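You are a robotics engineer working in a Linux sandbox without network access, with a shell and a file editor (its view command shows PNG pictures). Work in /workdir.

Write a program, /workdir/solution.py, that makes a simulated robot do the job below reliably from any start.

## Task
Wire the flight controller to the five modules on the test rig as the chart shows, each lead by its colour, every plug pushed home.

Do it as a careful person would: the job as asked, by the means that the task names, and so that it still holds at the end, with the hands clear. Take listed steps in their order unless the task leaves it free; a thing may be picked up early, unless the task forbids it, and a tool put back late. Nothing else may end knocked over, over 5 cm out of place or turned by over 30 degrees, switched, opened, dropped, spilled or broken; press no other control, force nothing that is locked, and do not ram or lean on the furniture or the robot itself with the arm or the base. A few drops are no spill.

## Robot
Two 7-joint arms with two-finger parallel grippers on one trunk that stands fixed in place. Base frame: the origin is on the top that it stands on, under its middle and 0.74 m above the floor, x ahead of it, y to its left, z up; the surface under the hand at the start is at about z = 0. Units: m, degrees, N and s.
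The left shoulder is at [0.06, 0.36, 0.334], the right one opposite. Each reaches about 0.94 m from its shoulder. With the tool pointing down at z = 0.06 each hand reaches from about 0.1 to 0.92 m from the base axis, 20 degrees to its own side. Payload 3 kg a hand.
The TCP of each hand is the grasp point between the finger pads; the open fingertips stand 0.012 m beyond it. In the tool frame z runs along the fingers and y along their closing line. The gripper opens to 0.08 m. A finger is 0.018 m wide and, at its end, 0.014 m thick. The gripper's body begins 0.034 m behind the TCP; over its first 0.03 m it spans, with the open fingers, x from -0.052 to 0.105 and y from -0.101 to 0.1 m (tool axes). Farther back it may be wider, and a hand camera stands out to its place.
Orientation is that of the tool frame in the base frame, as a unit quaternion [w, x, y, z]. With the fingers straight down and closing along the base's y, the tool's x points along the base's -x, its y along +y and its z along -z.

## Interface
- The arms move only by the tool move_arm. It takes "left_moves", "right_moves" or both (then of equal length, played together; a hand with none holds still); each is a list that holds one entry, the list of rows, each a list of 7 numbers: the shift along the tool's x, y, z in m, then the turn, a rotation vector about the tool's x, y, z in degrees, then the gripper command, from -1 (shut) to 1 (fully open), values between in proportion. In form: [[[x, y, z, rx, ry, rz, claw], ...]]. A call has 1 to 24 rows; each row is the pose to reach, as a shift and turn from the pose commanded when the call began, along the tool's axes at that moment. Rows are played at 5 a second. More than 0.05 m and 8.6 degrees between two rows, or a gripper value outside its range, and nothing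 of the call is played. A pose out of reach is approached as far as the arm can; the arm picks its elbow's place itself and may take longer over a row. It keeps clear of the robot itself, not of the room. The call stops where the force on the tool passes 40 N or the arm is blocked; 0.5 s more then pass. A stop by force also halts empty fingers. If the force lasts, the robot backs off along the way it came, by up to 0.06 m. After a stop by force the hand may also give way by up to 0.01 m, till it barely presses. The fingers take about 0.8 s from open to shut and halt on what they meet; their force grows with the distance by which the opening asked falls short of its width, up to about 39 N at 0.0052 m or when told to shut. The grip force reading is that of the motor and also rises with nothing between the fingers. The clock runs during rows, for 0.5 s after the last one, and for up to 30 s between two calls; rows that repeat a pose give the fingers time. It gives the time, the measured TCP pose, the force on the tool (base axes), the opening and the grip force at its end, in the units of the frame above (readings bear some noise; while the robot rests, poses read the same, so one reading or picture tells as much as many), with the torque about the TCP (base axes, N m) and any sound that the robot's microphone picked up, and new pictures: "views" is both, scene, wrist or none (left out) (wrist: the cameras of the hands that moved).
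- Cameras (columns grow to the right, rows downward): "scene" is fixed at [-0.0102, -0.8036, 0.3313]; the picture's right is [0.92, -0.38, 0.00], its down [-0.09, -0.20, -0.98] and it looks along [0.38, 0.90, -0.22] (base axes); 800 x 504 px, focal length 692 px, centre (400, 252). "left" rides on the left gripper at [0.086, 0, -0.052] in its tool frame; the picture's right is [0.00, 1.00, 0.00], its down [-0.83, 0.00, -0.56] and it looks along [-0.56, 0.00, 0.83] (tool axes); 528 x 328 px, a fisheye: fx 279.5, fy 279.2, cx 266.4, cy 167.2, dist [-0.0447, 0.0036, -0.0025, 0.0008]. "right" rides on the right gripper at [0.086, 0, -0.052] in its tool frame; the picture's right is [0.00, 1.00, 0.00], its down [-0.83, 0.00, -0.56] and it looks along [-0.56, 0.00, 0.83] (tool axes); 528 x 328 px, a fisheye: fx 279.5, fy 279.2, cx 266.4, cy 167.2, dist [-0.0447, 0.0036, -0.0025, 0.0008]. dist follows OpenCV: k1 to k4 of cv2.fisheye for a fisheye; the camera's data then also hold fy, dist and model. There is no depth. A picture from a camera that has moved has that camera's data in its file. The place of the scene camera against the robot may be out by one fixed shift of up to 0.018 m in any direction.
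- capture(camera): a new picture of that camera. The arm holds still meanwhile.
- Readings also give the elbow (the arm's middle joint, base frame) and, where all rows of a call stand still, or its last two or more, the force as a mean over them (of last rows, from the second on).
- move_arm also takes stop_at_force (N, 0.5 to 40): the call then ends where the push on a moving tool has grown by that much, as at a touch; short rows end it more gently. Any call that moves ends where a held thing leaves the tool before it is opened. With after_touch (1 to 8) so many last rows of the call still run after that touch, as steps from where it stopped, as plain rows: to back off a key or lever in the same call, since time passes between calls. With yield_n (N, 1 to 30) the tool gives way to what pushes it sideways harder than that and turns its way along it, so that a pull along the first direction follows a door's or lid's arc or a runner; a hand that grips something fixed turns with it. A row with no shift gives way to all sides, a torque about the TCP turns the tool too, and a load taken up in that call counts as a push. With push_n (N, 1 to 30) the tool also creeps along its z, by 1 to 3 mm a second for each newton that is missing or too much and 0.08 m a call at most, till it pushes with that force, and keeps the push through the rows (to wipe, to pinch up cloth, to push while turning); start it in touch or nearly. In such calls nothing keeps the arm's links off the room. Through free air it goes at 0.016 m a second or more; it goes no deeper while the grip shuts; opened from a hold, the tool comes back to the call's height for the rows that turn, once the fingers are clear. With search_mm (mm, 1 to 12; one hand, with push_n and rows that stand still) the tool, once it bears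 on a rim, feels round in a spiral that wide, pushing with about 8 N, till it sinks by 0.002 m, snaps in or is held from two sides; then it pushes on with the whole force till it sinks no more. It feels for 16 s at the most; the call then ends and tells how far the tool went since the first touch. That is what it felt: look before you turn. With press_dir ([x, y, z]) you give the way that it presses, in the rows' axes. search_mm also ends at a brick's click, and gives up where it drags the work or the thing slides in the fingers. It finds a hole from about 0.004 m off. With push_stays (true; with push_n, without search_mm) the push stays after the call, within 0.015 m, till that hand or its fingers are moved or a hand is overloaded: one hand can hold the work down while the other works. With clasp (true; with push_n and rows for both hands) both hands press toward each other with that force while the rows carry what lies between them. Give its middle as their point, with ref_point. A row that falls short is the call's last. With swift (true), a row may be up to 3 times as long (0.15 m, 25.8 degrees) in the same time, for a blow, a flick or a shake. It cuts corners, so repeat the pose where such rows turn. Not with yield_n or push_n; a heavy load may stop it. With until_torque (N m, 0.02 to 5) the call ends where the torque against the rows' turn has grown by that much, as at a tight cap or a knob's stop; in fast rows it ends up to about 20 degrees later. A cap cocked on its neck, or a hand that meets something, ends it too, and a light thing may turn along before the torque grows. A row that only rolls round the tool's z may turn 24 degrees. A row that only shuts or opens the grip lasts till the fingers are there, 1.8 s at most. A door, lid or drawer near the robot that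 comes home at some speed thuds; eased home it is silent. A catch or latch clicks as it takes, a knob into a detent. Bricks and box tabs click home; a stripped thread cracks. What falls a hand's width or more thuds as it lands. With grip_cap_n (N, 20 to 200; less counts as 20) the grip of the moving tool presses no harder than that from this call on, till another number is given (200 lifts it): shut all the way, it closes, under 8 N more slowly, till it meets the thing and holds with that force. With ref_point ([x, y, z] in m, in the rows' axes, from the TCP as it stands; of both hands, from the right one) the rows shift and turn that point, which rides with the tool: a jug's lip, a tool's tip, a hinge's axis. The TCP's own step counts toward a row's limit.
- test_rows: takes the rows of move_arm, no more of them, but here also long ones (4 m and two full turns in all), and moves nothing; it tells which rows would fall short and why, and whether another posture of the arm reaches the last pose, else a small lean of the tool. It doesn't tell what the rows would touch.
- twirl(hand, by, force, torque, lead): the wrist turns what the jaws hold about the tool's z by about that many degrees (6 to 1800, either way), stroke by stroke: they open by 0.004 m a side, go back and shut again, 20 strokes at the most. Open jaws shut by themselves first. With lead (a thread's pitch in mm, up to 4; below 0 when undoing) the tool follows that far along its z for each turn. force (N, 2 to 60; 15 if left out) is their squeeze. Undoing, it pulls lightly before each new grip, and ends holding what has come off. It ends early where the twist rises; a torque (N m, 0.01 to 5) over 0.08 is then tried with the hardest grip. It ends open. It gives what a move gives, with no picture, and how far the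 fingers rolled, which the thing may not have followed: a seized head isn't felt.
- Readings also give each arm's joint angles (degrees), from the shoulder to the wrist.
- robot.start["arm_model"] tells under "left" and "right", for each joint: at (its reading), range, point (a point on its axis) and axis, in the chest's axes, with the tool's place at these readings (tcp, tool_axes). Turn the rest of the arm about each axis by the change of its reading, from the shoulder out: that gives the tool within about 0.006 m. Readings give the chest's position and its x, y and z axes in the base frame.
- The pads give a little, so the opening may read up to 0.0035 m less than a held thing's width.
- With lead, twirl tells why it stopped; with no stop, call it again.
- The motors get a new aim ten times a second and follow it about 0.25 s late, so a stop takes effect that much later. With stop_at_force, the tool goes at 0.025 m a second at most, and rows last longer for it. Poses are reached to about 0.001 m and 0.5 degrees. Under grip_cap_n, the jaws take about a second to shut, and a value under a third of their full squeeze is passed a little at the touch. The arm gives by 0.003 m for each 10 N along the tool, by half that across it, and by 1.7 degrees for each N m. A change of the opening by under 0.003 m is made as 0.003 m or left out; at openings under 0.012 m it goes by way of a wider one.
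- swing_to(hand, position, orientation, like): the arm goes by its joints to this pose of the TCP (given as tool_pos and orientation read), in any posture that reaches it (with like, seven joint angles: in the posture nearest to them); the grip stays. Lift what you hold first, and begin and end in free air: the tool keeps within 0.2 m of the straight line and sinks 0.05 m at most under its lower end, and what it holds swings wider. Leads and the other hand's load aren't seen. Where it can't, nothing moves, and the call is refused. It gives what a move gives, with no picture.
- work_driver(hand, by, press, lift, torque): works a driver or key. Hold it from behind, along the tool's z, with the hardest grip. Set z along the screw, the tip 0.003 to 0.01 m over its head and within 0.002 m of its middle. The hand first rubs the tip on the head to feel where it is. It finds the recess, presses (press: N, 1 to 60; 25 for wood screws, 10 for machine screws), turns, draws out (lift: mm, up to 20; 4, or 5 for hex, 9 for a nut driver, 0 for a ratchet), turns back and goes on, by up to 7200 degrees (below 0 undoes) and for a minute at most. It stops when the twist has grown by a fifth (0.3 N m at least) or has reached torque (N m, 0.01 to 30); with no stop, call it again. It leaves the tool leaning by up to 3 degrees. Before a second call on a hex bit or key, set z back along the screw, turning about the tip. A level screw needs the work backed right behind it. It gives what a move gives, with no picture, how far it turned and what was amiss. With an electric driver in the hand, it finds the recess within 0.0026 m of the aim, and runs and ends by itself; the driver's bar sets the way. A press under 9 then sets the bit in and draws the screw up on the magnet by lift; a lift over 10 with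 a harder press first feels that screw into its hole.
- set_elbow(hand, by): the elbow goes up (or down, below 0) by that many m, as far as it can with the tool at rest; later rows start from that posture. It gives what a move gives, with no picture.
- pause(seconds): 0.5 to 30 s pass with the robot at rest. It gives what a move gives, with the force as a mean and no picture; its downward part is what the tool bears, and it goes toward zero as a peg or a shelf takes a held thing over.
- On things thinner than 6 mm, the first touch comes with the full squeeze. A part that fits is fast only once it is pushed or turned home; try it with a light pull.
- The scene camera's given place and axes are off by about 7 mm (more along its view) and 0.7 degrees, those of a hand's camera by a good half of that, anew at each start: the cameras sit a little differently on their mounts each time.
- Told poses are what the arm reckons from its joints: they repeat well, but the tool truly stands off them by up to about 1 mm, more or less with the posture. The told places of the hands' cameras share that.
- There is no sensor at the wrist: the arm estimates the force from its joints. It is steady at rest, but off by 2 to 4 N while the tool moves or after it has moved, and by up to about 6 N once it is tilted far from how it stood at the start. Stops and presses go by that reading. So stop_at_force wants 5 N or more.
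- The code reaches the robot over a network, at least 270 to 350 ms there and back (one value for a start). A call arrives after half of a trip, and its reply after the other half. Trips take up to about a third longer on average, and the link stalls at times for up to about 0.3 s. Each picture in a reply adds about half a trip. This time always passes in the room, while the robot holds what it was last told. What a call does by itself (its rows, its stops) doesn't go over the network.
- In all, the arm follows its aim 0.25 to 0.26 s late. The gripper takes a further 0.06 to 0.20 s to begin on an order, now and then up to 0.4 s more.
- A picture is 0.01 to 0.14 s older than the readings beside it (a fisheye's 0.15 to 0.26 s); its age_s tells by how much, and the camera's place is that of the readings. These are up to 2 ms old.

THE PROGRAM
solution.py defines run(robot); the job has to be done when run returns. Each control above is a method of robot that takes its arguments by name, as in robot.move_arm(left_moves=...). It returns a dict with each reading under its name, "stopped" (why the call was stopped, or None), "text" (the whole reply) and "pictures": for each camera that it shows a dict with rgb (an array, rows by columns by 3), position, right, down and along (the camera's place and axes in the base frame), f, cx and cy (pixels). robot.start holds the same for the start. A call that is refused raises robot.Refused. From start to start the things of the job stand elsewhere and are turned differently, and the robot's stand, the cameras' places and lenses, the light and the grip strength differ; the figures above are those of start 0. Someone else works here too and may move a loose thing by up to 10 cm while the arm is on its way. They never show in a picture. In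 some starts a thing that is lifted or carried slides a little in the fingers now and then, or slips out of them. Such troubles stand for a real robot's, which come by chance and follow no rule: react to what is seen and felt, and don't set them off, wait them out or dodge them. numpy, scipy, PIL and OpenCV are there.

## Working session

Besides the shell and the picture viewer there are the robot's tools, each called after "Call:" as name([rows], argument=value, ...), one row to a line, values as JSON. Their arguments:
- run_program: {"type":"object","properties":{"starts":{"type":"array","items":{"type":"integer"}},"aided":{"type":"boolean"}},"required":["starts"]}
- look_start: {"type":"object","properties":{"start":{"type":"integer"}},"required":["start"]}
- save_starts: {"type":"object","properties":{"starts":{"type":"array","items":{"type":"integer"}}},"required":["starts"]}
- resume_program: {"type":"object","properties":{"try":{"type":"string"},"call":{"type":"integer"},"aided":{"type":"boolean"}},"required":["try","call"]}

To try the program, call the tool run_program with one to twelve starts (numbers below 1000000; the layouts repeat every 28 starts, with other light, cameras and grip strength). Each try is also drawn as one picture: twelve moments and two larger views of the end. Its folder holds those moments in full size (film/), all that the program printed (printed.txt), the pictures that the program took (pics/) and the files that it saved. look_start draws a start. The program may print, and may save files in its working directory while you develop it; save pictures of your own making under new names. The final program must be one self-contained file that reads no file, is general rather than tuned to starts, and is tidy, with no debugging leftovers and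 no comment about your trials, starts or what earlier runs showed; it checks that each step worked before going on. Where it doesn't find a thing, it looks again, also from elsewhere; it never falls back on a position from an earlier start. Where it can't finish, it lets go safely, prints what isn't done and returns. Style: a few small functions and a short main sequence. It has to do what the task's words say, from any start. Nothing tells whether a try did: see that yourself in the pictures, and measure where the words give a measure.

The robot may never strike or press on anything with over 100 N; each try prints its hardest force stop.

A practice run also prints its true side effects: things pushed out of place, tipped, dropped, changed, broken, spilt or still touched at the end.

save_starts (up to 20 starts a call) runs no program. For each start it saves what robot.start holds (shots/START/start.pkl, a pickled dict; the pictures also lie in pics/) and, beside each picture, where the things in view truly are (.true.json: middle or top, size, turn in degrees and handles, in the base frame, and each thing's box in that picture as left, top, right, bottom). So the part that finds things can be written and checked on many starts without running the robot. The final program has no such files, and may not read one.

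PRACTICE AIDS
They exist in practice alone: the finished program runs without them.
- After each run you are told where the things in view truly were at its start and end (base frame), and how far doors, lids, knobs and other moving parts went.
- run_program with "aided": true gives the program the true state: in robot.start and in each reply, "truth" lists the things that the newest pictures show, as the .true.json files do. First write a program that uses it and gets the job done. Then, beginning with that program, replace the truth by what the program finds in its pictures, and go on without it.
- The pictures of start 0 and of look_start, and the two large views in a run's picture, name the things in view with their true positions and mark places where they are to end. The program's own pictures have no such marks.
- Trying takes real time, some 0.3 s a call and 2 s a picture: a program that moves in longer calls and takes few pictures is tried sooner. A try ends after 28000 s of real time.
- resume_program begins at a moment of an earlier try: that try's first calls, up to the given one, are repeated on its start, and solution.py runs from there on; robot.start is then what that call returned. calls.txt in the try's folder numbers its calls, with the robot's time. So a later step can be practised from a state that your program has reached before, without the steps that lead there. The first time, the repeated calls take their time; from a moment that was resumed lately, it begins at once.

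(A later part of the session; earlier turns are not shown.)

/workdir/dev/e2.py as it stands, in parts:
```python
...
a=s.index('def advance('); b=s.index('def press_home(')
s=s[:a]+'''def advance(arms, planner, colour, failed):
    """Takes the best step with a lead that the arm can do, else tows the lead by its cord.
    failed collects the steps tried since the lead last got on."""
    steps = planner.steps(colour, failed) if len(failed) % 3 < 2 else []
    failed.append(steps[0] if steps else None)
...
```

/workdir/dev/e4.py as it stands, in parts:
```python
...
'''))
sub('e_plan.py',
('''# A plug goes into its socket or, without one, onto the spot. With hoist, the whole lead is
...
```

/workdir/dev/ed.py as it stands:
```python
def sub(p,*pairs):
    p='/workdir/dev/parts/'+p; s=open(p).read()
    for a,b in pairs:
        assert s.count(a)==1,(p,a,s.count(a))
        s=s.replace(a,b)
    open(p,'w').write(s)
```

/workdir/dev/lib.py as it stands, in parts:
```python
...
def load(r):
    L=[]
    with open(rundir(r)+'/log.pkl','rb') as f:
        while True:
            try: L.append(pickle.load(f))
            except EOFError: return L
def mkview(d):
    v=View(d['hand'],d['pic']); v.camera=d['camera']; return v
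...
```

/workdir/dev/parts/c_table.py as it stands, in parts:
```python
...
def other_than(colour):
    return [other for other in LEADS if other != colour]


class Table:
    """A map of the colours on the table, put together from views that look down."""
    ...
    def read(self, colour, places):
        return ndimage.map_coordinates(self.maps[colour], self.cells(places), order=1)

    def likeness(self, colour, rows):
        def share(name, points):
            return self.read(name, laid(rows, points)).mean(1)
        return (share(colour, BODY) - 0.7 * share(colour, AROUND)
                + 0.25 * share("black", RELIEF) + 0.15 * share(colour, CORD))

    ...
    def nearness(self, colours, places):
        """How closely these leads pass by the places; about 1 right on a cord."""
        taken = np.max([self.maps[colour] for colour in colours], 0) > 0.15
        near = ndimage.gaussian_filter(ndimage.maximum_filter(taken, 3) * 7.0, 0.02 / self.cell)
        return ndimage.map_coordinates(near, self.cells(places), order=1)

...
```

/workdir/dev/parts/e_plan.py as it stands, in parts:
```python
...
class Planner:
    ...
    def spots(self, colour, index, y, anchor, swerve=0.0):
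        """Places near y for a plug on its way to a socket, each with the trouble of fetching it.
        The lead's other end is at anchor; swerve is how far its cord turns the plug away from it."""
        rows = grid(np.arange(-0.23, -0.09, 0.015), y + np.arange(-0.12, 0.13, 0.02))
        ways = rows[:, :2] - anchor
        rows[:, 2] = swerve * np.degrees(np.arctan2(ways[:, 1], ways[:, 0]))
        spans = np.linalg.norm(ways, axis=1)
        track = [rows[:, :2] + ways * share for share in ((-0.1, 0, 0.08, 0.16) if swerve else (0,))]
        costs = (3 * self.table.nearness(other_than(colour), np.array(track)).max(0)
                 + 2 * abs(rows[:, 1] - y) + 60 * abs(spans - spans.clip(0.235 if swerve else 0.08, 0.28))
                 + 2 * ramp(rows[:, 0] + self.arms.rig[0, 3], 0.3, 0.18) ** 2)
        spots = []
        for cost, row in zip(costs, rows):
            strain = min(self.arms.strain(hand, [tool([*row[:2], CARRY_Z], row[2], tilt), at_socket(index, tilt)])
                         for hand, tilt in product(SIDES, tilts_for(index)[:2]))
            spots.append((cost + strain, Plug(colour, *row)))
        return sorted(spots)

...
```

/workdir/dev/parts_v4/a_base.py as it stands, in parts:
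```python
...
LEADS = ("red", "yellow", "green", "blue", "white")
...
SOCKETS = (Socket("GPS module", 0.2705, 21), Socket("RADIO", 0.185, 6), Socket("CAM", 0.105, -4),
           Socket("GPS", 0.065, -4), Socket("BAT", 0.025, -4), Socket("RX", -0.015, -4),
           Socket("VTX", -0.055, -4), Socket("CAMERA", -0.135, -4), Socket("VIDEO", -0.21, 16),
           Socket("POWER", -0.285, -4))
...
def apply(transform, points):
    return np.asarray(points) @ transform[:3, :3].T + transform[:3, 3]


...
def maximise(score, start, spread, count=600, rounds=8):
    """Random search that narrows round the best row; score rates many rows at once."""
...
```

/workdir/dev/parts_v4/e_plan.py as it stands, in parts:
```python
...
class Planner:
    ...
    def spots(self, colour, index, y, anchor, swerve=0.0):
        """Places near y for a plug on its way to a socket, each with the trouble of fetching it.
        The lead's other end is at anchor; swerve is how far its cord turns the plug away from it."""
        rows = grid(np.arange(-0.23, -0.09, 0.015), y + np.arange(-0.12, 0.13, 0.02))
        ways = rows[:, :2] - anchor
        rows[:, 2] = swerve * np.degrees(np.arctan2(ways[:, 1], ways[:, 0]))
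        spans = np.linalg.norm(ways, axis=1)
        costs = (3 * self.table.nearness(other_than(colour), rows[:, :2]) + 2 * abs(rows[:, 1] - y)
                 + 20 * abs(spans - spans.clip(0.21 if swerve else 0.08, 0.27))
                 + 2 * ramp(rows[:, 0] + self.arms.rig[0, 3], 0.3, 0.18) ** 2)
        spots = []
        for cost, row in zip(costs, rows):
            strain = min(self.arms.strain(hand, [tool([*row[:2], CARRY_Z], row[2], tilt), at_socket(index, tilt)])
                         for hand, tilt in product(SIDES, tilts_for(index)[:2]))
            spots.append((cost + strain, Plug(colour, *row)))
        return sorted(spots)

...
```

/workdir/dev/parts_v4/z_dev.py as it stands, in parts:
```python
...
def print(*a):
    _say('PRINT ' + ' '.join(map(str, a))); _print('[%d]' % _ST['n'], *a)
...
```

```bash
cd /workdir && ls runs | tail -20 && for s in 87 91 104; do echo "== $s"; python3 dev/tl.py 021_start$s; done
```

```text
017_start58
017_start59
017_start63
017_start64
017_start73
018_start63
019_start63
020_start56
021_start100
021_start101
021_start104
021_start105
021_start106
021_start84
021_start86
021_start87
021_start91
021_start92
021_start93
021_start94
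== 87
35 .......... L0 $9.6 b(-49,331,-31) R/4/12 >130,-440 ^-170,-410
65 .......... L0 $1.7 r(-131,131,-2) R/4/0 >130,-520 ^-170,-490
95 .......... L0 $2.9 w(-51,-51,-1) L/14/0 >130,440 ^-170,410
125 .......... L0 $1.9 y(-104,-116,26) L/4/0 >130,510 ^-170,480 crowd[0.48 0] !f [133>-105,-117,17 short8 F0,1,1] => something was in the way of the fi
142 .......... L0 $3.5 y(-103,-115,25) L/-10/0 >130,510 ^-170,480 crowd[0.44 0] !f [150>-102,-116,18 short9 F1,1,0] => something was in the way of the fi
159 .......... L0 $4.7 y(-117,-87,-9) R/-20/0 >130,-560 ^-170,-530 crowd[0 0.11] !f [167>-115,-87,19 short9 F1,0,2] => something was in the way of the fi
176 .......... L0 p5.5
200 .......... L0 $3.9 y(-114,-27,1) R/-10/0 >130,-560 ^-170,-530
230 .......... L0 $13.5 !reach(e arm is stretched) g(-65,-285,23) L/0/-12 5 ^-125,185 heard: thud SNAP7/-19.3 tests-1
272 .....#.... L1 $1.1 g(-123,181,95) R/12/0 1 SNAP6/-14.5
304 .#...#.... L2 $0.8 y(112,-551,-47) R/12/0 2 ^-125,-115 crowd[0.11 0] !f [312>106,-545,18 short9 F1,0,2] => something was in the way of the fi
321 .#...#.... L2 $1.5 w(139,443,26) L/22/0 8 ^-125,25 held(0.6,3.45,-8.2) SNAP6/-12
361 .#...#..#. L3 $0.9 w(-126,22,59) R/0/0 6 nohole SNAP6/-16.4
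395 .#...##.#. L4 $3.9 r(121,-514,-41) R/12/0 4 ^-140,-165 crowd[0 0.12] held(0.6,5.1,-12) !f feel1.02 SNAP5/-12.5
437 .#..###.#. L5 $2 r(-149,-185,-86) L/12/0 9 crowd[0 0.06] !f [445>-149,-179,18 short9 F0,3,1] => something was in the way of the fi
454 .#..###.#. L5 $3.7 r(-143,-177,-72) L/12/12 9 crowd[0 0.13] held(0.45,2.85,-4.6) !f feel-2.61 SNAP11/-20.6
501 .#..###.## L6 $3.3 y(112,-554,-44) R/0/0 2 ^-185,-55 held(0.6,3.3,-9) nohole nohole nohole !f feel1.34 SNAP6/-18.6
547 .##.###.## L7 $1.4 y(-207,-44,-120) L/12/0 7 g20.3 => the fingers did not close on the y
569 .##.###.## L7 $1 y(-185,-51,-87) L/12/0 7 SNAP5/-10.6
601 .##.###### L8 $6.4 b(132,-431,-6) R/0/0 3 ^-185,171 held(0.45,2.25,-7) nohole nohole nohole !f feel1.36 SNAP5/-10.8
645 .######### L9 $2 b(-205,166,133) R/25/0 0 SNAP7/-19.2
679 ########## L10 => All five leads are plugged in.
== 91
 !reach(meet the other arm) [6>-130,-200,100 short23 F2,2,0]
35 .......... L0 $0.6 b(-172,251,-8) L/-20/0 >130,440 ^-170,410 !stopped in row 2 (left hand): the held thing left the tool; [46>-169,250,120 short0 F1,0,0] => the lead slipped out of the finger
55 .......... L0 $0.4 b(-151,251,-1) L/-10/0 >130,440 ^-170,410
85 .......... L0 $2.4 g(-70,-281,26) R/-10/-25 >130,-440 ^-170,-410
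115 .......... L0 $1.2 y(-93,-95,-0) R/-20/0 >130,-510 ^-170,-480 !f [123>-91,-95,15 short8 F-1,0,0] => something was in the way of the fi
132 .......... L0 $5.8 r(-143,186,36) R/4/0 >130,-510 ^-170,-480 !f [152>126,-510,14 short1 F-1,0,2]
162 .......... L0 $2.8 !reach(e arm is stretched) [165>-47,-199,150 short33 F1,0,2] y(-97,-199,-2) L/14/0 >130,510 ^-170,480
192 .......... L0 $5.1 w(-108,-2,-31) L/25/0 8 ^-95,45 SNAP6/-14.4
231 ........#. L1 $3.2 w(-100,38,77) R/12/-25 6 g13.2 => the fingers did not close on the w
250 ........#. L1 $1.4 w(-125,50,85) R/0/0 6 g13.2 => the fingers did not close on the w
272 ........#. L1 $2.6 w(-167,57,145) R/0/0 6 held(-0.15,-2.25,0.2) nohole nohole nohole !f feel1.14 nohole nohole nohole SNAP5/-12.4
312 ......#.#. L2 $0.4 y(134,513,25) L/12/0 7 ^-95,105 held(0.75,3,-9.2) !f feel2.73 SNAP6/-15.3
356 ......###. L3 $0.7 y(-97,99,52) R/12/0 2 SNAP6/-15.5
388 ..#...###. L4 $0.7 g(141,-440,-21) R/12/0 1 ^-200,25 !f feel2.69 SNAP5/-15.2
430 .##...###. L5 $1.4 g(-206,30,-124) L/12/0 5 g13.2 !f [443>-177,12,28 short5 F1,0,2] => the fingers did not close on the g
452 .##...###. L5 $3 g(-197,27,-123) L/0/0 5 g13.2 => the fingers did not close on the g
474 .##...###. L5 $4.6 g(-211,28,-121) L/22/0 5 g13.2 => the fingers did not close on the g
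496 .##...###. L5 p1.7
520 .##...###. L5 $0.6 g(-165,71,-51) L/12/0 5 SNAP7/-19.4
553 .##..####. L6 $0.3 b(134,443,30) L/12/0 3 ^-140,271 SNAP8/-21.1
595 .###.####. L7 $1.2 b(-151,266,107) R/25/0 0 g13.2 => the fingers did not close on the b
617 .###.####. L7 $0.7 b(-122,269,62) R/25/0 0 !f feel2.44 SNAP5/-11
652 ####.####. L8 $5.1 r(136,-509,-20) R/0/0 4 ^-95,-385 nohole nohole !f feel2.01 nohole nohole SNAP5/-13.9
699 #########. L9 $6.9 r(-92,-240,-61) R/0/25 9 SNAP5/-13.6
730 ########## L10 => All five leads are plugged in.
== 104
35 .......... L0 $5.5 b(-45,304,-28) R/14/25 >130,-440 ^-170,-410
65 .......... L0 $3 g(-90,-255,-21) R/-20/12 >130,-520 ^-170,-490
95 .......... L0 $2.9 r(-94,126,16) L/4/0 >130,440 ^-170,410
125 .......... L0 $1 y(-141,-86,10) L/4/0 >130,510 ^-170,480
155 .......... L0 $0.2 w(-99,-24,6) L/22/0 8 ^-95,5 SNAP7/-17.3
196 ........#. L1 $0.6 w(-98,8,44) R/12/0 6 SNAP5/-14.5
228 ......#.#. L2 $0.3 y(136,512,29) L/12/0 7 ^-155,105 held(-0.6,4.05,-9.6) SNAP5/-8.5
267 ......###. L3 $0.7 y(-151,95,65) R/12/0 2 SNAP6/-15
300 ..#...###. L4 $0.7 g(135,-522,-23) R/12/0 1 ^-200,25 held(-0,5.25,-20.2) !f feel2.89 held(0.3,0.15,8.4) SNAP5/-12.7
343 .##...###. L5 $1.4 g(-207,31,-122) L/12/0 5 g13.1 !f [356>-176,13,28 short2 F0,0,1] => the fingers did not close on the g
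365 .##...###. L5 $3 g(-192,28,-122) L/0/0 5 g13.1 => the fingers did not close on the g
387 .##...###. L5 $4.7 g(-209,30,-122) L/22/0 5 g13.1 !f [400>-179,11,28 short3 F0,0,0] => the fingers did not close on the g
409 .##...###. L5 p3.8
433 .##...###. L5 $1.1 g(-186,57,-82) L/0/0 5 held(-0.6,2.25,-7.2) !f feel2.33 SNAP6/-18.8
469 .##..####. L6 $4.1 b(135,-440,20) R/0/0 3 ^-230,191 held(0.15,3.75,-9.4) nohole SNAP6/-14
510 .###.####. L7 $1.6 b(-243,169,140) R/25/0 0 !f feel0.995 SNAP11/-20.8
557 ####.####. L8 $4 r(134,439,28) L/25/0 9 ^-200,5 held(-0.45,3.9,-8) SNAP8/-22.8
598 ####.##### L9 $2.2 r(-185,-15,83) R/0/0 4 crowd[0 0.29] SNAP6/-16.6
631 ########## L10 => All five leads are plugged in.
```

```bash
cd /workdir && for s in 84 86 92 93 94 100 101 105 106; do echo "== $s"; python3 dev/tl.py 021_start$s | cut -c1-230; done; grep -l "limit at" runs/021*/notes.txt
```

```text
== 84
35 .......... L0 $4 b(-157,155,23) L/-20/-23 >130,440 ^-170,410
65 .......... L0 $1.1 r(-69,205,5) R/4/0 >130,-440 ^-170,-410
95 .......... L0 $2.3 w(-67,25,9) R/4/0 >130,-510 ^-170,-480
125 .......... L0 $1.9 g(-87,-299,-16) L/4/0 >130,510 ^-170,480
155 .......... L0 $0 y(-146,-91,-4) L/12/0 7 ^-110,105 nohole nohole nohole SNAP6/-13.6
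197 .......#.. L1 $0.6 y(-114,91,52) R/12/0 2 nohole nohole nohole SNAP5/-10.6
231 ..#....#.. L2 $0.4 g(134,510,30) L/12/0 5 ^-95,205 held(-0.75,3.6,-8.2) nohole SNAP6/-16.3
272 ..#..#.#.. L3 $0.5 g(-97,193,47) R/12/0 1 nohole SNAP7/-21
307 .##..#.#.. L4 $0.8 w(134,-513,-19) R/12/0 6 ^-95,-250 nohole nohole nohole SNAP6/-10.3
349 .##..###.. L5 $1.1 w(-109,-238,-39) L/22/0 8 SNAP9/-23.4
384 .##..####. L6 $1 b(134,440,28) L/12/0 3 ^-95,271 held(-0.45,4.05,-8.8) nohole SNAP5/-10.9
424 .###.####. L7 $2.4 b(-99,262,45) R/25/0 0 !f feel0.728 held(-0.15,0.3,5.2) held(-0,-0.3,-5.8) !f feel-0.215 held(-0.15,0,6) SNAP10/-15.1
474 ####.####. L8 $1 r(136,-442,-21) R/12/0 4 ^-95,-265 held(-0.75,3.75,-8.4) nohole SNAP6/-10.7
515 #########. L9 $1.3 r(-95,-253,-60) L/12/12 9 held(-0.6,3.3,-7) nohole SNAP7/-14.7
549 ########## L10 => All five leads are plugged in.
== 86
35 .......... L0 $0.1 b(-113,145,-0) L/4/0 >130,440 ^-170,410
65 .......... L0 $5.1 r(-81,200,-3) R/4/0 >130,-440 ^-170,-410
95 .......... L0 $3.1 y(-138,-87,-31) R/-20/12 >130,-510 ^-170,-480 crowd[0.04 0] !f [115>131,-510,15 short3 F1,0,0]
125 .......... L0 $1.2 w(-70,-44,14) L/4/0 >130,510 ^-170,480
155 .......... L0 $2.7 !reach(e arm is stretched) [158>-67,-267,150 short40 F0,0,0] g(-117,-267,-6) L/0/0 5 ^-155,185 nohole nohole nohole SNAP6/-11.2 tests-2
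198 .....#.... L1 $0.7 g(-160,190,60) R/12/0 1 SNAP5/-8.31
229 .#...#.... L2 $0.2 y(135,-510,-20) R/12/0 2 ^-95,-135 held(0.15,3.75,-8.6) SNAP6/-12.8
269 .##..#.... L3 $0.5 y(-85,-119,-41) L/12/0 7 SNAP7/-15.1
303 .##..#.#.. L4 $2.3 w(136,512,28) L/22/0 8 ^-95,-35 held(-0.6,3.75,-7.6) SNAP7/-15.7
344 .##..#.##. L5 $1.1 w(-114,-12,58) R/0/0 6 crowd[0.01 0] held(0.3,2.4,2.6) nohole nohole nohole !f feel1.29 nohole nohole nohole SNAP6/-18.6
385 .##..####. L6 $0.3 b(132,440,31) L/12/0 3 ^-125,271 held(-0.75,4.35,-8.6) SNAP7/-18.5
425 .###.####. L7 $0.5 b(-123,263,49) R/25/0 0 SNAP6/-17
458 ####.####. L8 $4.5 r(136,-441,-20) R/12/0 4 ^-95,-165 held(0.75,4.35,-9.4) SNAP6/-13.3
498 #########. L9 $7 r(-103,-206,-45) R/0/0 9 crowd[0 0.08] !f [506>-101,-200,17 short9 F0,0,0] => something was in the way of the fi
515 #########. L9 $6.8 r(-103,-182,-58) R/0/12 9 crowd[0 0.03] SNAP5/-14.4
547 ########## L10 => All five leads are plugged in.
== 92
35 .......... L0 $3.3 b(-126,304,-33) L/-20/0 >130,440 ^-170,410
65 .......... L0 $3.3 g(-151,-269,-28) R/-20/25 >130,-440 ^-170,-410
95 .......... L0 $0.9 r(-69,199,-2) R/4/0 >130,-510 ^-170,-480
125 .......... L0 $1.4 w(-82,-45,-18) L/4/0 >130,510 ^-170,480
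155 .......... L0 $6.2 y(-156,117,-63) L/0/0 7 ^-95,105 SNAP6/-15.7
195 .......#.. L1 $0.9 y(-95,106,52) R/22/0 2 SNAP7/-18.1
229 ..#....#.. L2 $0.4 g(134,-440,-24) R/12/0 1 ^-95,-35 held(0.45,3.15,-8) SNAP5/-11.1
268 .##....#.. L3 $1 g(-93,-21,-53) L/12/12 5 SNAP6/-16.2
301 .##..#.#.. L4 $0.8 w(137,512,33) L/22/0 8 ^-215,-55 held(0.45,4.95,-9.4) SNAP7/-13
342 .##..#.##. L5 $1.2 w(-210,-53,87) R/0/0 6 nohole nohole nohole SNAP5/-8.7
376 .##..####. L6 $0.9 b(135,441,28) L/12/0 3 ^-110,271 held(-0.15,3.45,-8.2) SNAP6/-12
415 .###.####. L7 $0.9 b(-100,262,45) R/25/0 0 SNAP8/-25.7
450 ####.####. L8 $0.9 r(135,-512,-27) R/12/0 4 ^-95,-265 held(0.45,3.45,-8.8) !f feel1.21 SNAP5/-10.5
493 #########. L9 $1.4 r(-94,-251,-64) L/22/12 9 held(-0,1.65,16.4) !f feel2.32 held(0.15,1.65,-21.2) nohole SNAP5/-13.3
530 ########## L10 => All five leads are plugged in.
== 93
35 .......... L0 $3.9 g(-92,-348,-26) R/-20/12 >130,-440 ^-170,-410
65 .......... L0 $2.8 r(-112,12,-7) L/4/0 >130,440 ^-170,410 crowd[0 0.08] !!40N g20.0 => the fingers did not close on the r
87 .......... L0 $3.3 r(-115,112,-8) R/4/0 >130,-510 ^-170,-480 crowd[0 0.02] !f [107>126,-510,14 short3 F0,0,1]
117 .......... L0 $0.7 b(-158,165,6) L/-20/0 >130,440 ^-170,410
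147 .......... L0 $1.2 w(-83,-15,-8) L/4/0 >130,510 ^-170,480
177 .......... L0 $0.4 y(-135,-200,-10) L/0/0 7 ^-155,105 SNAP6/-15
217 .......#.. L1 $0.7 y(-154,109,67) R/12/0 2 SNAP6/-12.5
250 ..#....#.. L2 $0.6 w(135,510,27) L/22/0 8 ^-95,5 held(0.45,3.15,-8.2) SNAP7/-15.1
291 ..#....##. L3 $1 w(-88,3,49) R/12/-12 6 SNAP5/-12.4
323 ..#...###. L4 $0.3 b(132,440,30) L/12/0 3 ^-110,271 held(0.6,3.6,-8.8) SNAP6/-13.8
363 ..##..###. L5 $0.5 b(-115,265,47) R/25/0 0 SNAP5/-9.5
394 #.##..###. L6 $3.1 r(137,-512,-22) R/12/0 4 ^-95,-165 held(0.75,5.85,-12.6) !f feel1.06 SNAP6/-21.1
438 #.###.###. L7 $2.2 r(-102,-205,-54) L/25/0 9 crowd[0.01 0.1] !f [446>-102,-195,19 short8 F1,0,0] => something was in the way of the fi
455 #.###.###. L7 $2.3 r(-100,-183,-57) L/25/0 9 crowd[0 0.02] !f feel1.23 SNAP10/-13.7
500 #.###.#### L8 $1.9 g(135,-438,17) R/0/0 5 ^-230,85 held(0.9,3,-8.6) nohole !f feel1.91 SNAP5/-15.9
544 #.######## L9 $1.7 g(-245,65,149) R/12/0 1 SNAP7/-21.2
577 ########## L10 => All five leads are plugged in.
== 94
35 .......... L0 $9.4 b(-44,270,-31) L/25/25 >130,440 ^-170,410
65 .......... L0 $3.2 g(-85,-280,-37) R/-10/12 >130,-440 ^-170,-410
95 .......... L0 $3.1 r(-87,131,22) L/4/0 >130,510 ^-170,480
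125 .......... L0 $0.9 w(-115,61,-1) R/4/0 >130,-510 ^-170,-480
155 .......... L0 $0.2 y(-93,-96,21) L/12/0 7 ^-155,105 SNAP6/-10.2
195 .......#.. L1 $0.7 y(-155,107,67) R/12/0 2 SNAP6/-12.8
227 ..#....#.. L2 $0.3 g(134,-440,-17) R/12/0 1 ^-95,-35 held(-0.45,3.15,-7.8) SNAP6/-12.1
266 .##....#.. L3 $0.9 g(-93,-24,-51) L/22/0 5 SNAP7/-17.6
300 .##..#.#.. L4 $0.6 w(136,-512,-22) R/12/0 6 ^-95,-270 held(-0.6,2.55,-7) SNAP6/-12.1
339 .##..###.. L5 $0.7 w(-98,-260,-45) L/22/0 8 SNAP7/-13.1
373 .##..####. L6 $0.3 b(139,440,27) L/12/0 3 ^-110,271 held(-0.45,3.75,-8.8) SNAP6/-13.3
412 .###.####. L7 $0.5 b(-104,264,47) R/25/0 0 SNAP6/-15.7
445 ####.####. L8 $3.9 r(135,512,28) L/25/0 9 ^-200,5 held(-0.6,3,-4.2) SNAP7/-18.6
485 ####.##### L9 $1.8 r(-192,-11,88) R/0/0 4 SNAP5/-11
517 ########## L10 => All five leads are plugged in.
== 100
 !reach(meet the other arm)
35 .......... L0 $0.5 b(-83,282,-10) L/-10/0 >130,440 ^-170,410
65 .......... L0 $0.9 g(-101,-297,-4) R/-20/0 >130,-440 ^-170,-410
95 .......... L0 $5.9 r(-103,228,23) R/4/0 >130,-510 ^-170,-480
125 .......... L0 $5.3 w(-87,-67,12) L/4/0 >130,510 ^-170,480
155 .......... L0 $4.4 !reach(e arm is stretched) [158>-30,-221,150 short66 F2,0,2] y(-81,-221,11) L/25/-11 7 ^-95,105 SNAP6/-13.6
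195 .......#.. L1 $0.7 y(-101,110,54) R/12/0 2 SNAP6/-17.1
228 ..#....#.. L2 $0.4 g(133,-440,-26) R/12/0 1 ^-95,-35 held(0.6,4.2,-8.6) SNAP6/-14.1
268 .##....#.. L3 $0.9 g(-92,-21,-51) L/22/0 5 SNAP6/-17.6
301 .##..#.#.. L4 $6.7 w(136,515,29) L/25/0 8 ^-95,25 held(0.75,3.9,-6.2) SNAP9/-26.2
344 .##..#.##. L5
349 .##..#.##. L5
354 .##..#.##. L5 $0.3 b(135,443,30) L/12/0 3 ^-140,271 held(0.6,3.45,-8.8) !f feel2.01 SNAP6/-17.3
397 .###.#.##. L6 $0.6 b(-139,266,55) R/25/0 0 SNAP6/-12
429 ####.#.##. L7 $1.7 w(-97,34,61) L/0/-25 6 held(0.9,5.85,-14.8) nohole nohole nohole !f feel2.24 SNAP6/-16.1
468 ####.####. L8 $5.1 r(135,-512,-22) R/0/0 4 ^-95,-385 held(0.6,4.8,-9.6) SNAP6/-16
507 #########. L9 $7.5 r(-96,-250,-65) R/0/25 9 held(0.45,4.05,-6.2) SNAP4/-12.2
537 ########## L10 => All five leads are plugged in.
== 101
35 .......... L0 $0.8 b(-179,138,17) L/-20/0 >130,440 ^-170,410
65 .......... L0 $3 r(-143,90,-23) L/4/0 >130,510 ^-170,480 crowd[0 0.09] !f [85>126,510,14 short4 F0,0,0]
95 .......... L0 $0.9 w(-51,72,-3) R/4/3 >130,-440 ^-170,-410
125 .......... L0 $1.9 y(-172,-79,17) R/-20/0 >130,-510 ^-170,-480
155 .......... L0 $2.5 g(-165,-253,-62) L/0/0 5 ^-125,185 nohole nohole nohole SNAP6/-17
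196 .....#.... L1 $0.9 g(-117,181,81) R/12/0 1 SNAP7/-17.1
231 .#...#.... L2 $0.3 y(134,-512,-28) R/12/0 2 ^-110,-135 held(0.75,2.1,-5.2) SNAP6/-12.6
270 .##..#.... L3 $0.6 y(-111,-124,-51) L/12/0 7 SNAP5/-8.5
302 .##..#.#.. L4 $0.5 w(135,-441,-23) R/12/0 6 ^-95,-270 held(1.05,3.3,-7.8) SNAP7/-19.3
343 .##..###.. L5 $0.7 w(-97,-259,-44) L/22/0 8 SNAP6/-13.7
376 .##..####. L6 $3 r(136,513,28) L/25/0 9 ^-110,-15 held(1.2,4.2,-1.6) !f feel1.57 SNAP5/-8.5
418 .##..##### L7 $1.2 r(-123,-53,52) R/0/0 4 crowd[0.13 0.13] !f [426>-124,-59,17 short10 F-1,-1,3] => something was in the way of the fi
435 .##..##### L7 $3.6 r(-124,-51,67) R/0/-12 4 crowd[0.12 0.16] held(0.9,3.9,-7.2) SNAP5/-15.7
466 .##.###### L8 $0.3 b(133,441,29) L/12/0 3 ^-110,271 held(1.05,3.3,-8) nohole SNAP6/-10.5
507 .######### L9 $0.5 b(-114,263,45) R/25/0 0 SNAP7/-19.1
540 ########## L10 => All five leads are plugged in.
== 105
 !reach(meet the other arm)
35 .......... L0 $0.9 b(-164,285,-35) L/-20/0 >130,440 ^-170,410
65 .......... L0 $4.8 g(-159,-250,20) R/-20/-12 >130,-440 ^-170,-410
95 .......... L0 $5.9 r(-70,197,11) R/4/0 >130,-510 ^-170,-480
125 .......... L0 $5.5 w(-110,31,-16) L/4/0 >130,510 ^-170,480
155 .......... L0 $2.3 !reach(e arm is stretched) [158>-71,-203,150 short23 F-1,-1,1] y(-121,-203,-5) L/12/0 7 ^-95,105 SNAP6/-8.09
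195 .......#.. L1 $1.1 y(-91,108,53) R/12/-12 2 SNAP5/-9.7
227 ..#....#.. L2 $0.4 g(136,-441,-24) R/12/0 1 ^-95,-35 held(-0.45,3,-8.2) !f feel2.08 SNAP6/-16.2
270 .##....#.. L3 $1 g(-88,-30,-53) L/12/12 5 SNAP7/-14.3
304 .##..#.#.. L4 $7.1 w(136,512,27) L/25/0 8 ^-95,25 held(-0.15,3.45,-5.4) SNAP8/-22.7
345 .##..#.##. L5 $1.3 w(-93,28,52) R/0/-12 6 held(-0.3,5.7,-12.4) nohole nohole nohole !f feel-0.118 nohole nohole nohole SNAP5/-13.3
385 .##..####. L6 $0.3 b(134,441,26) L/12/0 3 ^-140,271 held(-0.3,3.6,-7.8) SNAP6/-11.6
424 .###.####. L7 $0.7 b(-126,262,64) R/25/0 0 SNAP6/-15.3
457 ####.####. L8 $5.2 r(137,-514,-26) R/0/0 4 ^-95,-385 held(-0.6,2.55,-9) nohole !f feel2.05 SNAP5/-13.5
500 #########. L9 $6.7 r(-92,-253,-64) R/0/25 9 held(-0.6,2.55,-6) nohole nohole nohole SNAP5/-16
534 ########## L10 => All five leads are plugged in.
== 106
35 .......... L0 $1.1 g(-102,-280,14) R/-20/0 >130,-440 ^-170,-410
65 .......... L0 $1 r(-95,129,9) L/-10/0 >130,440 ^-170,410
95 .......... L0 $1.9 b(-106,171,0) L/-20/0 >130,510 ^-170,480
125 .......... L0 $0.9 w(-118,74,13) R/4/0 >130,-510 ^-170,-480
155 .......... L0 $0.6 y(-113,-172,35) L/0/0 7 ^-125,105 nohole nohole nohole SNAP6/-17.7
197 .......#.. L1 $0.7 y(-125,114,61) R/12/0 2 SNAP7/-17.8
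230 ..#....#.. L2 $0.4 g(134,-442,-26) R/12/0 1 ^-95,-35 held(-0.3,3.3,-8.6) !f feel2.43 SNAP6/-16
274 .##....#.. L3 $1 g(-94,-27,-54) L/12/12 5 SNAP6/-18.6
307 .##..#.#.. L4 $0.4 w(135,-513,-27) R/12/0 6 ^-140,-250 held(-0.15,3.15,-7.8) SNAP7/-13.9
348 .##..###.. L5 $0.6 w(-141,-246,-53) L/22/0 8 SNAP7/-15.7
382 .##..####. L6 $0.9 b(133,511,27) L/12/0 3 ^-110,271 held(-0.3,4.05,-8.8) SNAP5/-10.9
421 .###.####. L7 $0.9 b(-104,260,45) R/25/0 0 SNAP6/-13.2
454 ####.####. L8 $1.1 r(133,440,26) L/12/0 9 ^-200,-55 held(-0.6,3.75,-8.8) SNAP6/-13.1
494 ####.##### L9 $1.1 r(-196,-48,79) R/0/0 4 SNAP5/-10.5
526 ########## L10 => All five leads are plugged in.
runs/021_start93/notes.txt
```

```bash
cd /workdir && cat dev/lib.py dev/sv.py dev/cv.py && python3 dev/sv.py 021_start100 survey 340 430
```

```text
import sys,glob,pickle,time; sys.path.insert(0,'/workdir/dev')
import common as C
for f in sorted(glob.glob('/workdir/dev/parts/[a-e]_*.py')): exec(compile(open(f).read(),f,'exec'))
NOTES=[]
def note(tag,**k): NOTES.append((tag,k))
np.set_printoptions(suppress=True,linewidth=200,precision=2)
def rundir(r): return glob.glob(f'/workdir/runs/{r}*')[0] if '_' not in r else '/workdir/runs/'+r
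def load(r):
    L=[]
    with open(rundir(r)+'/log.pkl','rb') as f:
        while True:
            try: L.append(pickle.load(f))
            except EOFError: return L
def mkview(d):
    v=View(d['hand'],d['pic']); v.camera=d['camera']; return v
COL=dict(red=(255,0,0),yellow=(255,255,0),green=(0,255,0),blue=(60,60,255),white=(255,255,255),black=(0,0,0))
def outline(im,T,plugs):
    for p in plugs:
        q=(laid(p[1:4],np.array([[.013,.009],[.023,0],[.013,-.009],[-.013,-.009],[-.013,.009]]))[0]-T.low)/T.cell
        cv2.polylines(im,[q[:,::-1].round().astype(np.int32)],True,(255,0,255),1)
    return im[::-1,::-1].copy()
def draw(T,plugs=()):
    im=np.full((*T.maps['red'].shape,3),110.)
    for c,m in T.maps.items(): im=im*(1-m[...,None])+m[...,None]*np.array(COL[c])
    return outline(im.astype(np.uint8).copy(),T,plugs)
def photo(views,low,high,cell,z=0.007):
    x,y=np.meshgrid(*(np.arange(a,b,cell) for a,b in zip(low,high)),indexing='ij'); P=np.stack([x,y,x*0+z],-1)
    near=np.argmin([abs(y-v.camera[1,3]) for v in views],0)
    return np.stack([np.choose(near,[v.sample(np.ascontiguousarray(v.rgb[...,c]),P) for v in views]) for c in range(3)],-1).__mul__(125).clip(0,255).astype(np.uint8)
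def label(im,t): return cv2.putText(np.ascontiguousarray(im),str(t),(4,16),0,0.5,(255,0,255),1)
def heldpic(v,T,k=4,mark=True):
    c=v.pixels(T[:3,3]).round().astype(int); o=c-45; o=o.clip(0,[437,237])
    im=cv2.resize((v.rgb[o[1]:o[1]+90,o[0]:o[0]+90]*140).clip(0,255).astype(np.uint8),None,fx=k,fy=k,interpolation=cv2.INTER_CUBIC)
    if mark:
        for pts,_ in EDGES:
            for q in v.pixels(apply(T,pts)): cv2.circle(im,tuple(((q-o+.5)*k-.5).round().astype(int).tolist()),1,(255,0,255),-1)
    return im[::-1,::-1].copy()
exec(open('/workdir/dev/lib.py').read())
# usage: sv.py RUN [survey|close|both] [from to]
L=load(sys.argv[1]); kind=sys.argv[2]; a,b=(int(sys.argv[3]),int(sys.argv[4])) if len(sys.argv)>3 else (0,9999)
ims=[]
for i,l in enumerate(L):
    if not a<=l['n']<=b or l['tag']!=kind: continue
    V=[mkview(v) for v in l['views']]
    if kind=='survey':
        lo,hi,c=(-0.34,-0.64),(0.22,0.64),0.0017; T=Table(V,lo,hi,c); P=[Plug(*p) for p in L[i+1].get('loose',[])] if i+1<len(L) else []
        ims.append(label(outline(photo(V,lo,hi,c),T,P),l['n']))
    else:
        p=Plug(*l['plug']); lo,hi,c=(p.x-.07,p.y-.07),(p.x+.07,p.y+.07),0.0004; T=Table(V,lo,hi,c)
        ims.append(label(outline(photo(V,lo,hi,c),T,[Plug(*q) for q in l['plugs']]),l['n']))
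C.save('/workdir/pics/a.png',C.tile(ims[:12],2 if kind=='survey' else 4))
exec(open('/workdir/dev/lib.py').read())
# usage: cv.py RUN:n ... : the close view before call n, with the fingers' places
ims=[]
for a in sys.argv[1:]:
    r,n=a.split(':'); L=[l for l in load(r) if l['n']<=int(n)]
    l=[l for l in L if l['tag']=='close'][-1]; V=[mkview(v) for v in l['views']]
    p=Plug(*l['plug']); lo,hi,c=(p.x-.05,p.y-.05),(p.x+.05,p.y+.05),0.0003; T=Table(V,lo,hi,c)
    ims.append(label(outline(photo(V,lo,hi,c),T,[Plug(*q) for q in l['plugs']]),a[4:]))
C.save('/workdir/pics/a.png',C.tile(ims,4))
```

View /workdir/pics/a.png

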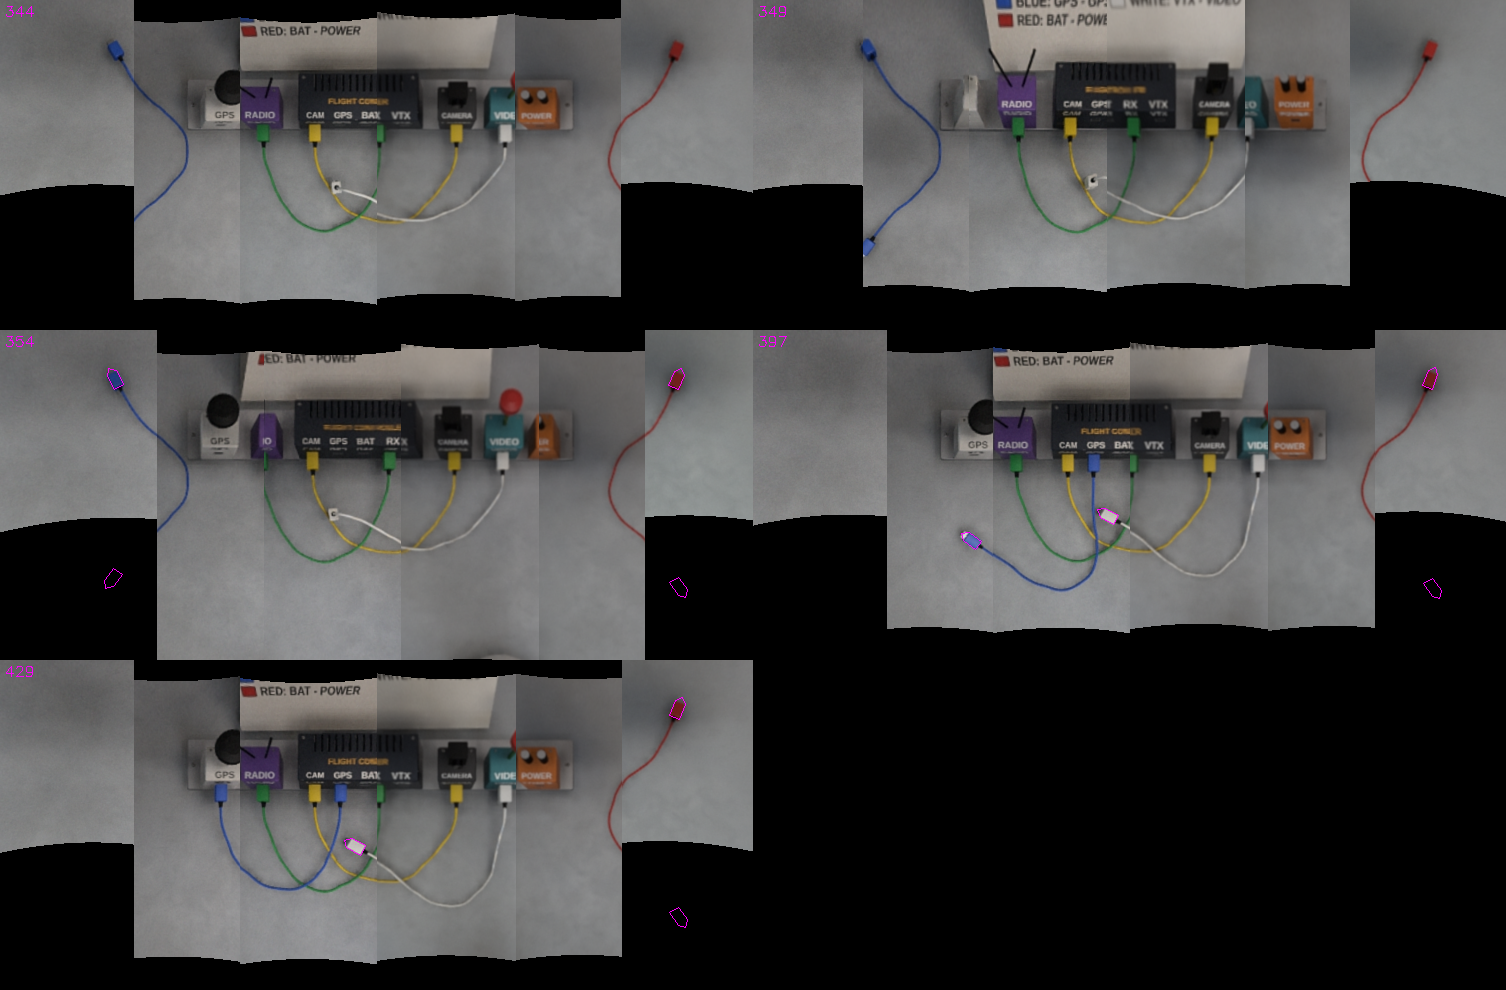

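```bash
cd /workdir && cat > dev/t9.py <<'E'
exec(open('/workdir/dev/lib.py').read())
from multiprocessing import Pool
def cands(T,colour):
    filled = ndimage.uniform_filter(T.maps[colour], round(0.018 / T.cell)); found=[]
    for _ in range(5):
        peak = np.unravel_index(filled.argmax(), filled.shape); fp=filled[peak]
        if fp < 0.25: break
        start = [*(T.low + np.array(peak) * T.cell), 0]
        fits = [maximise(lambda rows: T.likeness(colour, rows), np.add(start, [0, 0, turn]), [0.008, 0.008, 50], 200) for turn in (0, 90, 180, -90)]
        (x, y, h), score = max(fits, key=lambda fit: fit[1])
        if all(np.hypot(x - p[0], y - p[1]) > 0.015 for p in found): found.append((x,y,(h+180)%360-180,score,fp))
        cv2.circle(filled, (int(peak[1]), int(peak[0])), round(0.016 / T.cell), 0, -1)
    return found
def job(r):
    out=[]
    for l in load(r):
        if l['tag']!='survey': continue
        T=Table([mkview(v) for v in l['views']],(-0.36, -0.62), (0.22, 0.62), 0.0015)
        for c in LEADS:
            seat=[i for i,w in enumerate(l['wiring']) if w==c and l['outs'][i]]
            F=sorted([f for f in cands(T,c) if not any(np.hypot(f[0]+.01,f[1]-SOCKETS[i].y)<.02 for i in seat)],key=lambda f:-f[3])
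            k=2-len(seat)
            for j,f in enumerate(F): out.append((r[9:],l['n'],c,j<k,*np.round(f,3)))
            if len(F)<k: out.append((r[9:],l['n'],c,'missing',0,0,0,0,0))
    return out
R=[d.split('/')[-1] for d in sorted(glob.glob('/workdir/runs/021_*'))]
A=sum(Pool(8).map(job,R),[])
print('lowest wanted'); [print(*a) for a in sorted([a for a in A if a[3] is True],key=lambda a:a[7])[:14]]
print('highest unwanted'); [print(*a) for a in sorted([a for a in A if a[3] is False],key=lambda a:-a[7])[:14]]
print([a[:3] for a in A if a[3]=='missing'])
E
nproc; time python3 dev/t9.py
```

```text
2
lowest wanted
100 349 white True -0.088 0.062 6.181 0.432 0.491
100 344 white True -0.1 0.064 72.144 0.516 0.525
100 354 white True -0.094 0.068 81.972 0.548 0.533
84 65 yellow True -0.139 0.012 -6.844 0.655 0.716
84 35 yellow True -0.139 0.013 -7.949 0.69 0.75
84 95 yellow True -0.139 0.013 -6.797 0.751 0.738
86 498 red True -0.103 -0.206 -45.39 0.862 0.88
87 437 red True -0.149 -0.185 -86.015 0.895 0.964
93 438 red True -0.102 -0.205 -53.511 0.908 0.94
94 35 blue True 0.009 0.363 -23.96 0.958 0.655
91 250 white True -0.125 0.05 85.407 0.961 0.768
106 348 white True -0.141 -0.246 -53.335 1.038 0.847
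91 55 white True -0.127 0.041 12.065 1.038 0.763
92 155 yellow True -0.199 0.486 67.142 1.044 1.0
highest unwanted
87 159 white False -0.351 0.33 80.386 0.824 0.998
87 395 yellow False -0.183 -0.5 31.562 0.818 0.479
87 454 white False -0.351 0.33 80.52 0.818 0.988
87 361 yellow False -0.183 -0.499 30.505 0.811 0.463
84 231 white False -0.352 0.284 -90.219 0.803 0.998
87 321 yellow False -0.183 -0.5 31.446 0.802 0.452
92 229 yellow False -0.044 -0.133 172.282 0.798 0.392
84 35 white False -0.352 0.284 -90.107 0.789 0.999
104 267 yellow False -0.044 -0.136 176.842 0.783 0.375
84 197 white False -0.352 0.285 -90.049 0.78 0.997
92 195 yellow False -0.044 -0.134 174.712 0.78 0.375
84 349 white False -0.352 0.283 -90.069 0.774 1.0
84 95 white False -0.352 0.285 -90.316 0.771 0.999
84 424 white False -0.352 0.284 -90.006 0.771 0.994
[]
real	2m31.648s
user	4m48.537s
sys	0m3.406s
```

```bash
cd /workdir && python3 - <<'E'
import glob,re,collections
C=collections.defaultdict(collections.Counter)
for f in glob.glob('runs/021*/notes.txt'):
    for l in open(f):
        if ' survey ' in l:
            o=re.search(r'outs:\((.*?)\)',l).group(1).split()
            for i,x in enumerate(o):
                if x!='None': C[i][float(x)]+=1
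for i in sorted(C): print(i,sorted(C[i].items()))
E
grep -h "heard" runs/0*/notes.txt | sed 's/.*heard/heard/' | cut -c1-60 | sort | uniq -c; sed -n '/^230/,/^272/p' runs/021_start87/notes.txt | cut -c1-260 | head -20
```

```text
0 [(25.0, 1), (25.5, 2), (26.0, 3), (26.5, 2), (27.0, 8), (27.5, 6), (28.0, 5), (28.5, 9), (30.0, 1)]
1 [(25.5, 3), (26.0, 17), (26.5, 12), (27.0, 9), (27.5, 15), (28.0, 25), (28.5, 7), (29.0, 1), (29.5, 1), (30.0, 6), (30.5, 3), (31.0, 1), (31.5, 1), (32.5, 2)]
2 [(26.5, 2), (27.0, 19), (27.5, 13), (28.0, 23), (28.5, 7), (29.0, 30), (29.5, 7), (30.5, 2), (31.0, 2), (31.5, 2), (32.0, 1), (32.5, 3), (33.5, 1)]
3 [(26.5, 9), (27.0, 13), (27.5, 5), (28.0, 6), (28.5, 11), (29.0, 4), (30.5, 1), (31.0, 1)]
4 [(26.0, 2), (26.5, 3), (27.0, 7), (27.5, 3), (28.0, 3), (28.5, 7), (29.0, 2), (30.5, 3), (31.0, 2)]
5 [(26.5, 1), (27.0, 8), (27.5, 19), (28.0, 18), (28.5, 20), (29.0, 16), (30.0, 1), (31.0, 1), (31.5, 4), (32.0, 4), (32.5, 1)]
6 [(25.0, 1), (26.0, 7), (26.5, 11), (27.0, 14), (27.5, 18), (28.0, 16), (28.5, 8), (29.0, 4), (29.5, 1), (30.0, 2), (30.5, 2), (31.5, 2), (32.0, 2)]
7 [(27.0, 1), (27.5, 1), (28.0, 18), (28.5, 15), (29.0, 20), (29.5, 25), (30.0, 24), (30.5, 3), (31.0, 1), (31.5, 1), (32.0, 2), (32.5, 3), (33.0, 3)]
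8 [(25.5, 2), (26.0, 9), (26.5, 8), (27.0, 24), (27.5, 26), (28.0, 15), (28.5, 4), (29.0, 7), (29.5, 3)]
9 [(27.5, 5), (28.0, 4), (28.5, 2), (29.0, 4), (29.5, 6), (30.0, 2), (32.5, 2), (33.5, 1)]
      5 heard: pop']
     12 heard: thud']
      1 heard: thud, thud']
230 survey outs:(None None None None None None None None None None) latched:0 J:16 -14 -8 143 2 80 8 | -11 -13 6 142 -1 81 -5 t:747
230 options best:((13.5 g(-65,-285,23 s1.33) left/12/0 5 ^-125,185)) loose:(r(-196,-533,-141 s1.29) r(138,-522,-31 s1.20) y(136,-564,-31 s1.22) y(-218,-520,-162 s1.16) g(-24,-381,23 s1.36) g(-65,-285,23 s1.33) b(-178,-377,132 s1.35) b(138,-438,24 s1.26) w(-205
233    ! move_arm  ['left hand out of reach, approached as far as the arm can: row 6 (row 6: the arm is stretched; short by 0.007 m and 1.0 degrees)']
233 close plugs:(g(-63,-286,23 s1.39)) plug:g(-65,-285,23 s1.33)
234    ! test_rows  ['left hand would fall short: row 1 (row 1: the arm would meet the other arm; short by 0.011 m and 8.0 degrees; another posture of the arm reaches the l']
235 step step:g(-65,-285,23 s1.33) left/0/-12 5 ^-125,185
235 pick grasp:left/0/-12 gap:0.0015 entry:0 crowd:[0 0]
240 gripped width:0.0172 plug:g(-63,-286,23 s1.39) grasp:left/0/-12 J:67 62 0 67 0 49 78
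244    ! move_arm  ['heard: thud']
249 carried J:71 22 -14 133 12 24 46
250 held back:[0.9 0.3] pitch:-1 dark:0.835 sleeve:0.336 edge:0.284 colour:green
250 sight hole:[0 0.257 0.135] J:68 28 -12 130 15 21 43
254 push depth:2.22 force:[-2.4 0.307 -0.7] snap:False
255 push depth:3.82 force:[-5.69 2.42 1.6] snap:False
256 push depth:4.3 force:[-11.2 2.63 2.4] snap:False
257 push depth:5.89 force:[-16.2 4.65 3.2] snap:False
258 push depth:6.99 force:[-18.4 4.25 4.1] snap:False
259 push depth:7.09 force:[-23.6 4.67 5.2] snap:False
260 push depth:11 force:[-19.3 2.86 3.6] snap:True
272 survey outs:(None None None None None 28.5 None None None None) latched:1 J:14 -13 -6 142 3 80 7 | -11 -13 6 142 -1 80 -5 t:873
```

```bash
cd /workdir && python3 - <<'E'
exec(open('dev/ed.py').read())
sub('e_plan.py',
('''        track = [rows[:, :2] + ways * share for share in ((-0.1, 0, 0.08, 0.16) if swerve else (0,))]
        costs = (3 * self.table.nearness(other_than(colour), np.array(track)).max(0)
                 + 2 * abs(rows[:, 1] - y) + 60 * abs(spans - spans.clip(0.235 if swerve else 0.08, 0.28))
''','''        costs = (3 * self.table.nearness(other_than(colour), rows[:, :2]) + 2 * abs(rows[:, 1] - y)
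                 + 20 * abs(spans - spans.clip(0.21 if swerve else 0.08, 0.27))
'''))
E
grep -v '# DEV$' dev/parts/[a-e]_*.py -n | awk -F: '{l=length($0)-length($1)-length($2)-2; if (l>100) print $1":"$2": "l}' | sed 's#dev/parts/##' | tr '\n' ' '; python3 -m pyflakes --version; python3 -m pycodestyle --version
```

```text
b_arms.py:74: 103 b_arms.py:91: 105 b_arms.py:189: 107 c_table.py:81: 102 d_hand.py:85: 101 d_hand.py:90: 107 d_hand.py:95: 105 d_hand.py:105: 118 d_hand.py:125: 101 d_hand.py:162: 101 d_hand.py:183: 102 d_hand.py:194: 103 d_hand.py:216: 103 d_hand.py:222: 102 d_hand.py:223: 102 d_hand.py:226: 110 d_hand.py:227: 110 e_plan.py:32: 105 e_plan.py:89: 102 e_plan.py:98: 102 e_plan.py:114: 101 e_plan.py:124: 114 e_plan.py:133: 102 e_plan.py:136: 102 e_plan.py:148: 105 e_plan.py:152: 102 e_plan.py:155: 108 e_plan.py:161: 104 e_plan.py:168: 112 e_plan.py:179: 114 e_plan.py:181: 104 
python3.13: No module named pyflakes
python3.13: No module named pycodestyle
```

```bash
cd /workdir && python3 - <<'E'
exec(open('/workdir/dev/lib.py').read())
for r,p in (('021_start87',(-.351,.33,0)),('021_start84',(-.352,.284,0))):
    l=[l for l in load(r) if l['tag']=='survey'][0]; print(apply(l['rig'],p), l['rig'][:2,3])
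LAY=pickle.load(open('/workdir/dev/lay.pkl','rb'))
print([(s,round(v[0],3),round(v[1],3)) for s,v in LAY.items()])
E
```

```text
[0.06 0.28 0.  ] [ 0.41 -0.05]
[0.06 0.28 0.  ] [ 0.41 -0.  ]
[(0, 0.415, 0.0), (1, 0.465, np.float64(-0.05)), (2, 0.465, np.float64(-0.099)), (3, 0.415, np.float64(-0.051)), (4, 0.465, np.float64(-0.066)), (5, 0.465, np.float64(-0.05)), (6, 0.465, -0.038), (7, 0.465, np.float64(-0.143)), (8, 0.465, np.float64(0.05)), (9, 0.465, np.float64(-0.05)), (10, 0.465, np.float64(-0.048)), (11, 0.465, np.float64(-0.052)), (12, 0.465, np.float64(-0.059)), (13, 0.465, np.float64(-0.094)), (14, 0.465, -0.05), (15, 0.465, np.float64(-0.051)), (16, 0.465, np.float64(-0.141)), (17, 0.465, np.float64(-0.05)), (18, 0.465, np.float64(-0.1)), (19, 0.465, np.float64(-0.049)), (20, 0.465, np.float64(-0.069)), (21, 0.465, np.float64(-0.143)), (22, 0.465, np.float64(0.057)), (23, 0.465, np.float64(0.05)), (24, 0.465, np.float64(-0.05)), (25, 0.465, np.float64(-0.102)), (26, 0.465, np.float64(-0.051)), (27, 0.465, np.float64(-0.029))]
```

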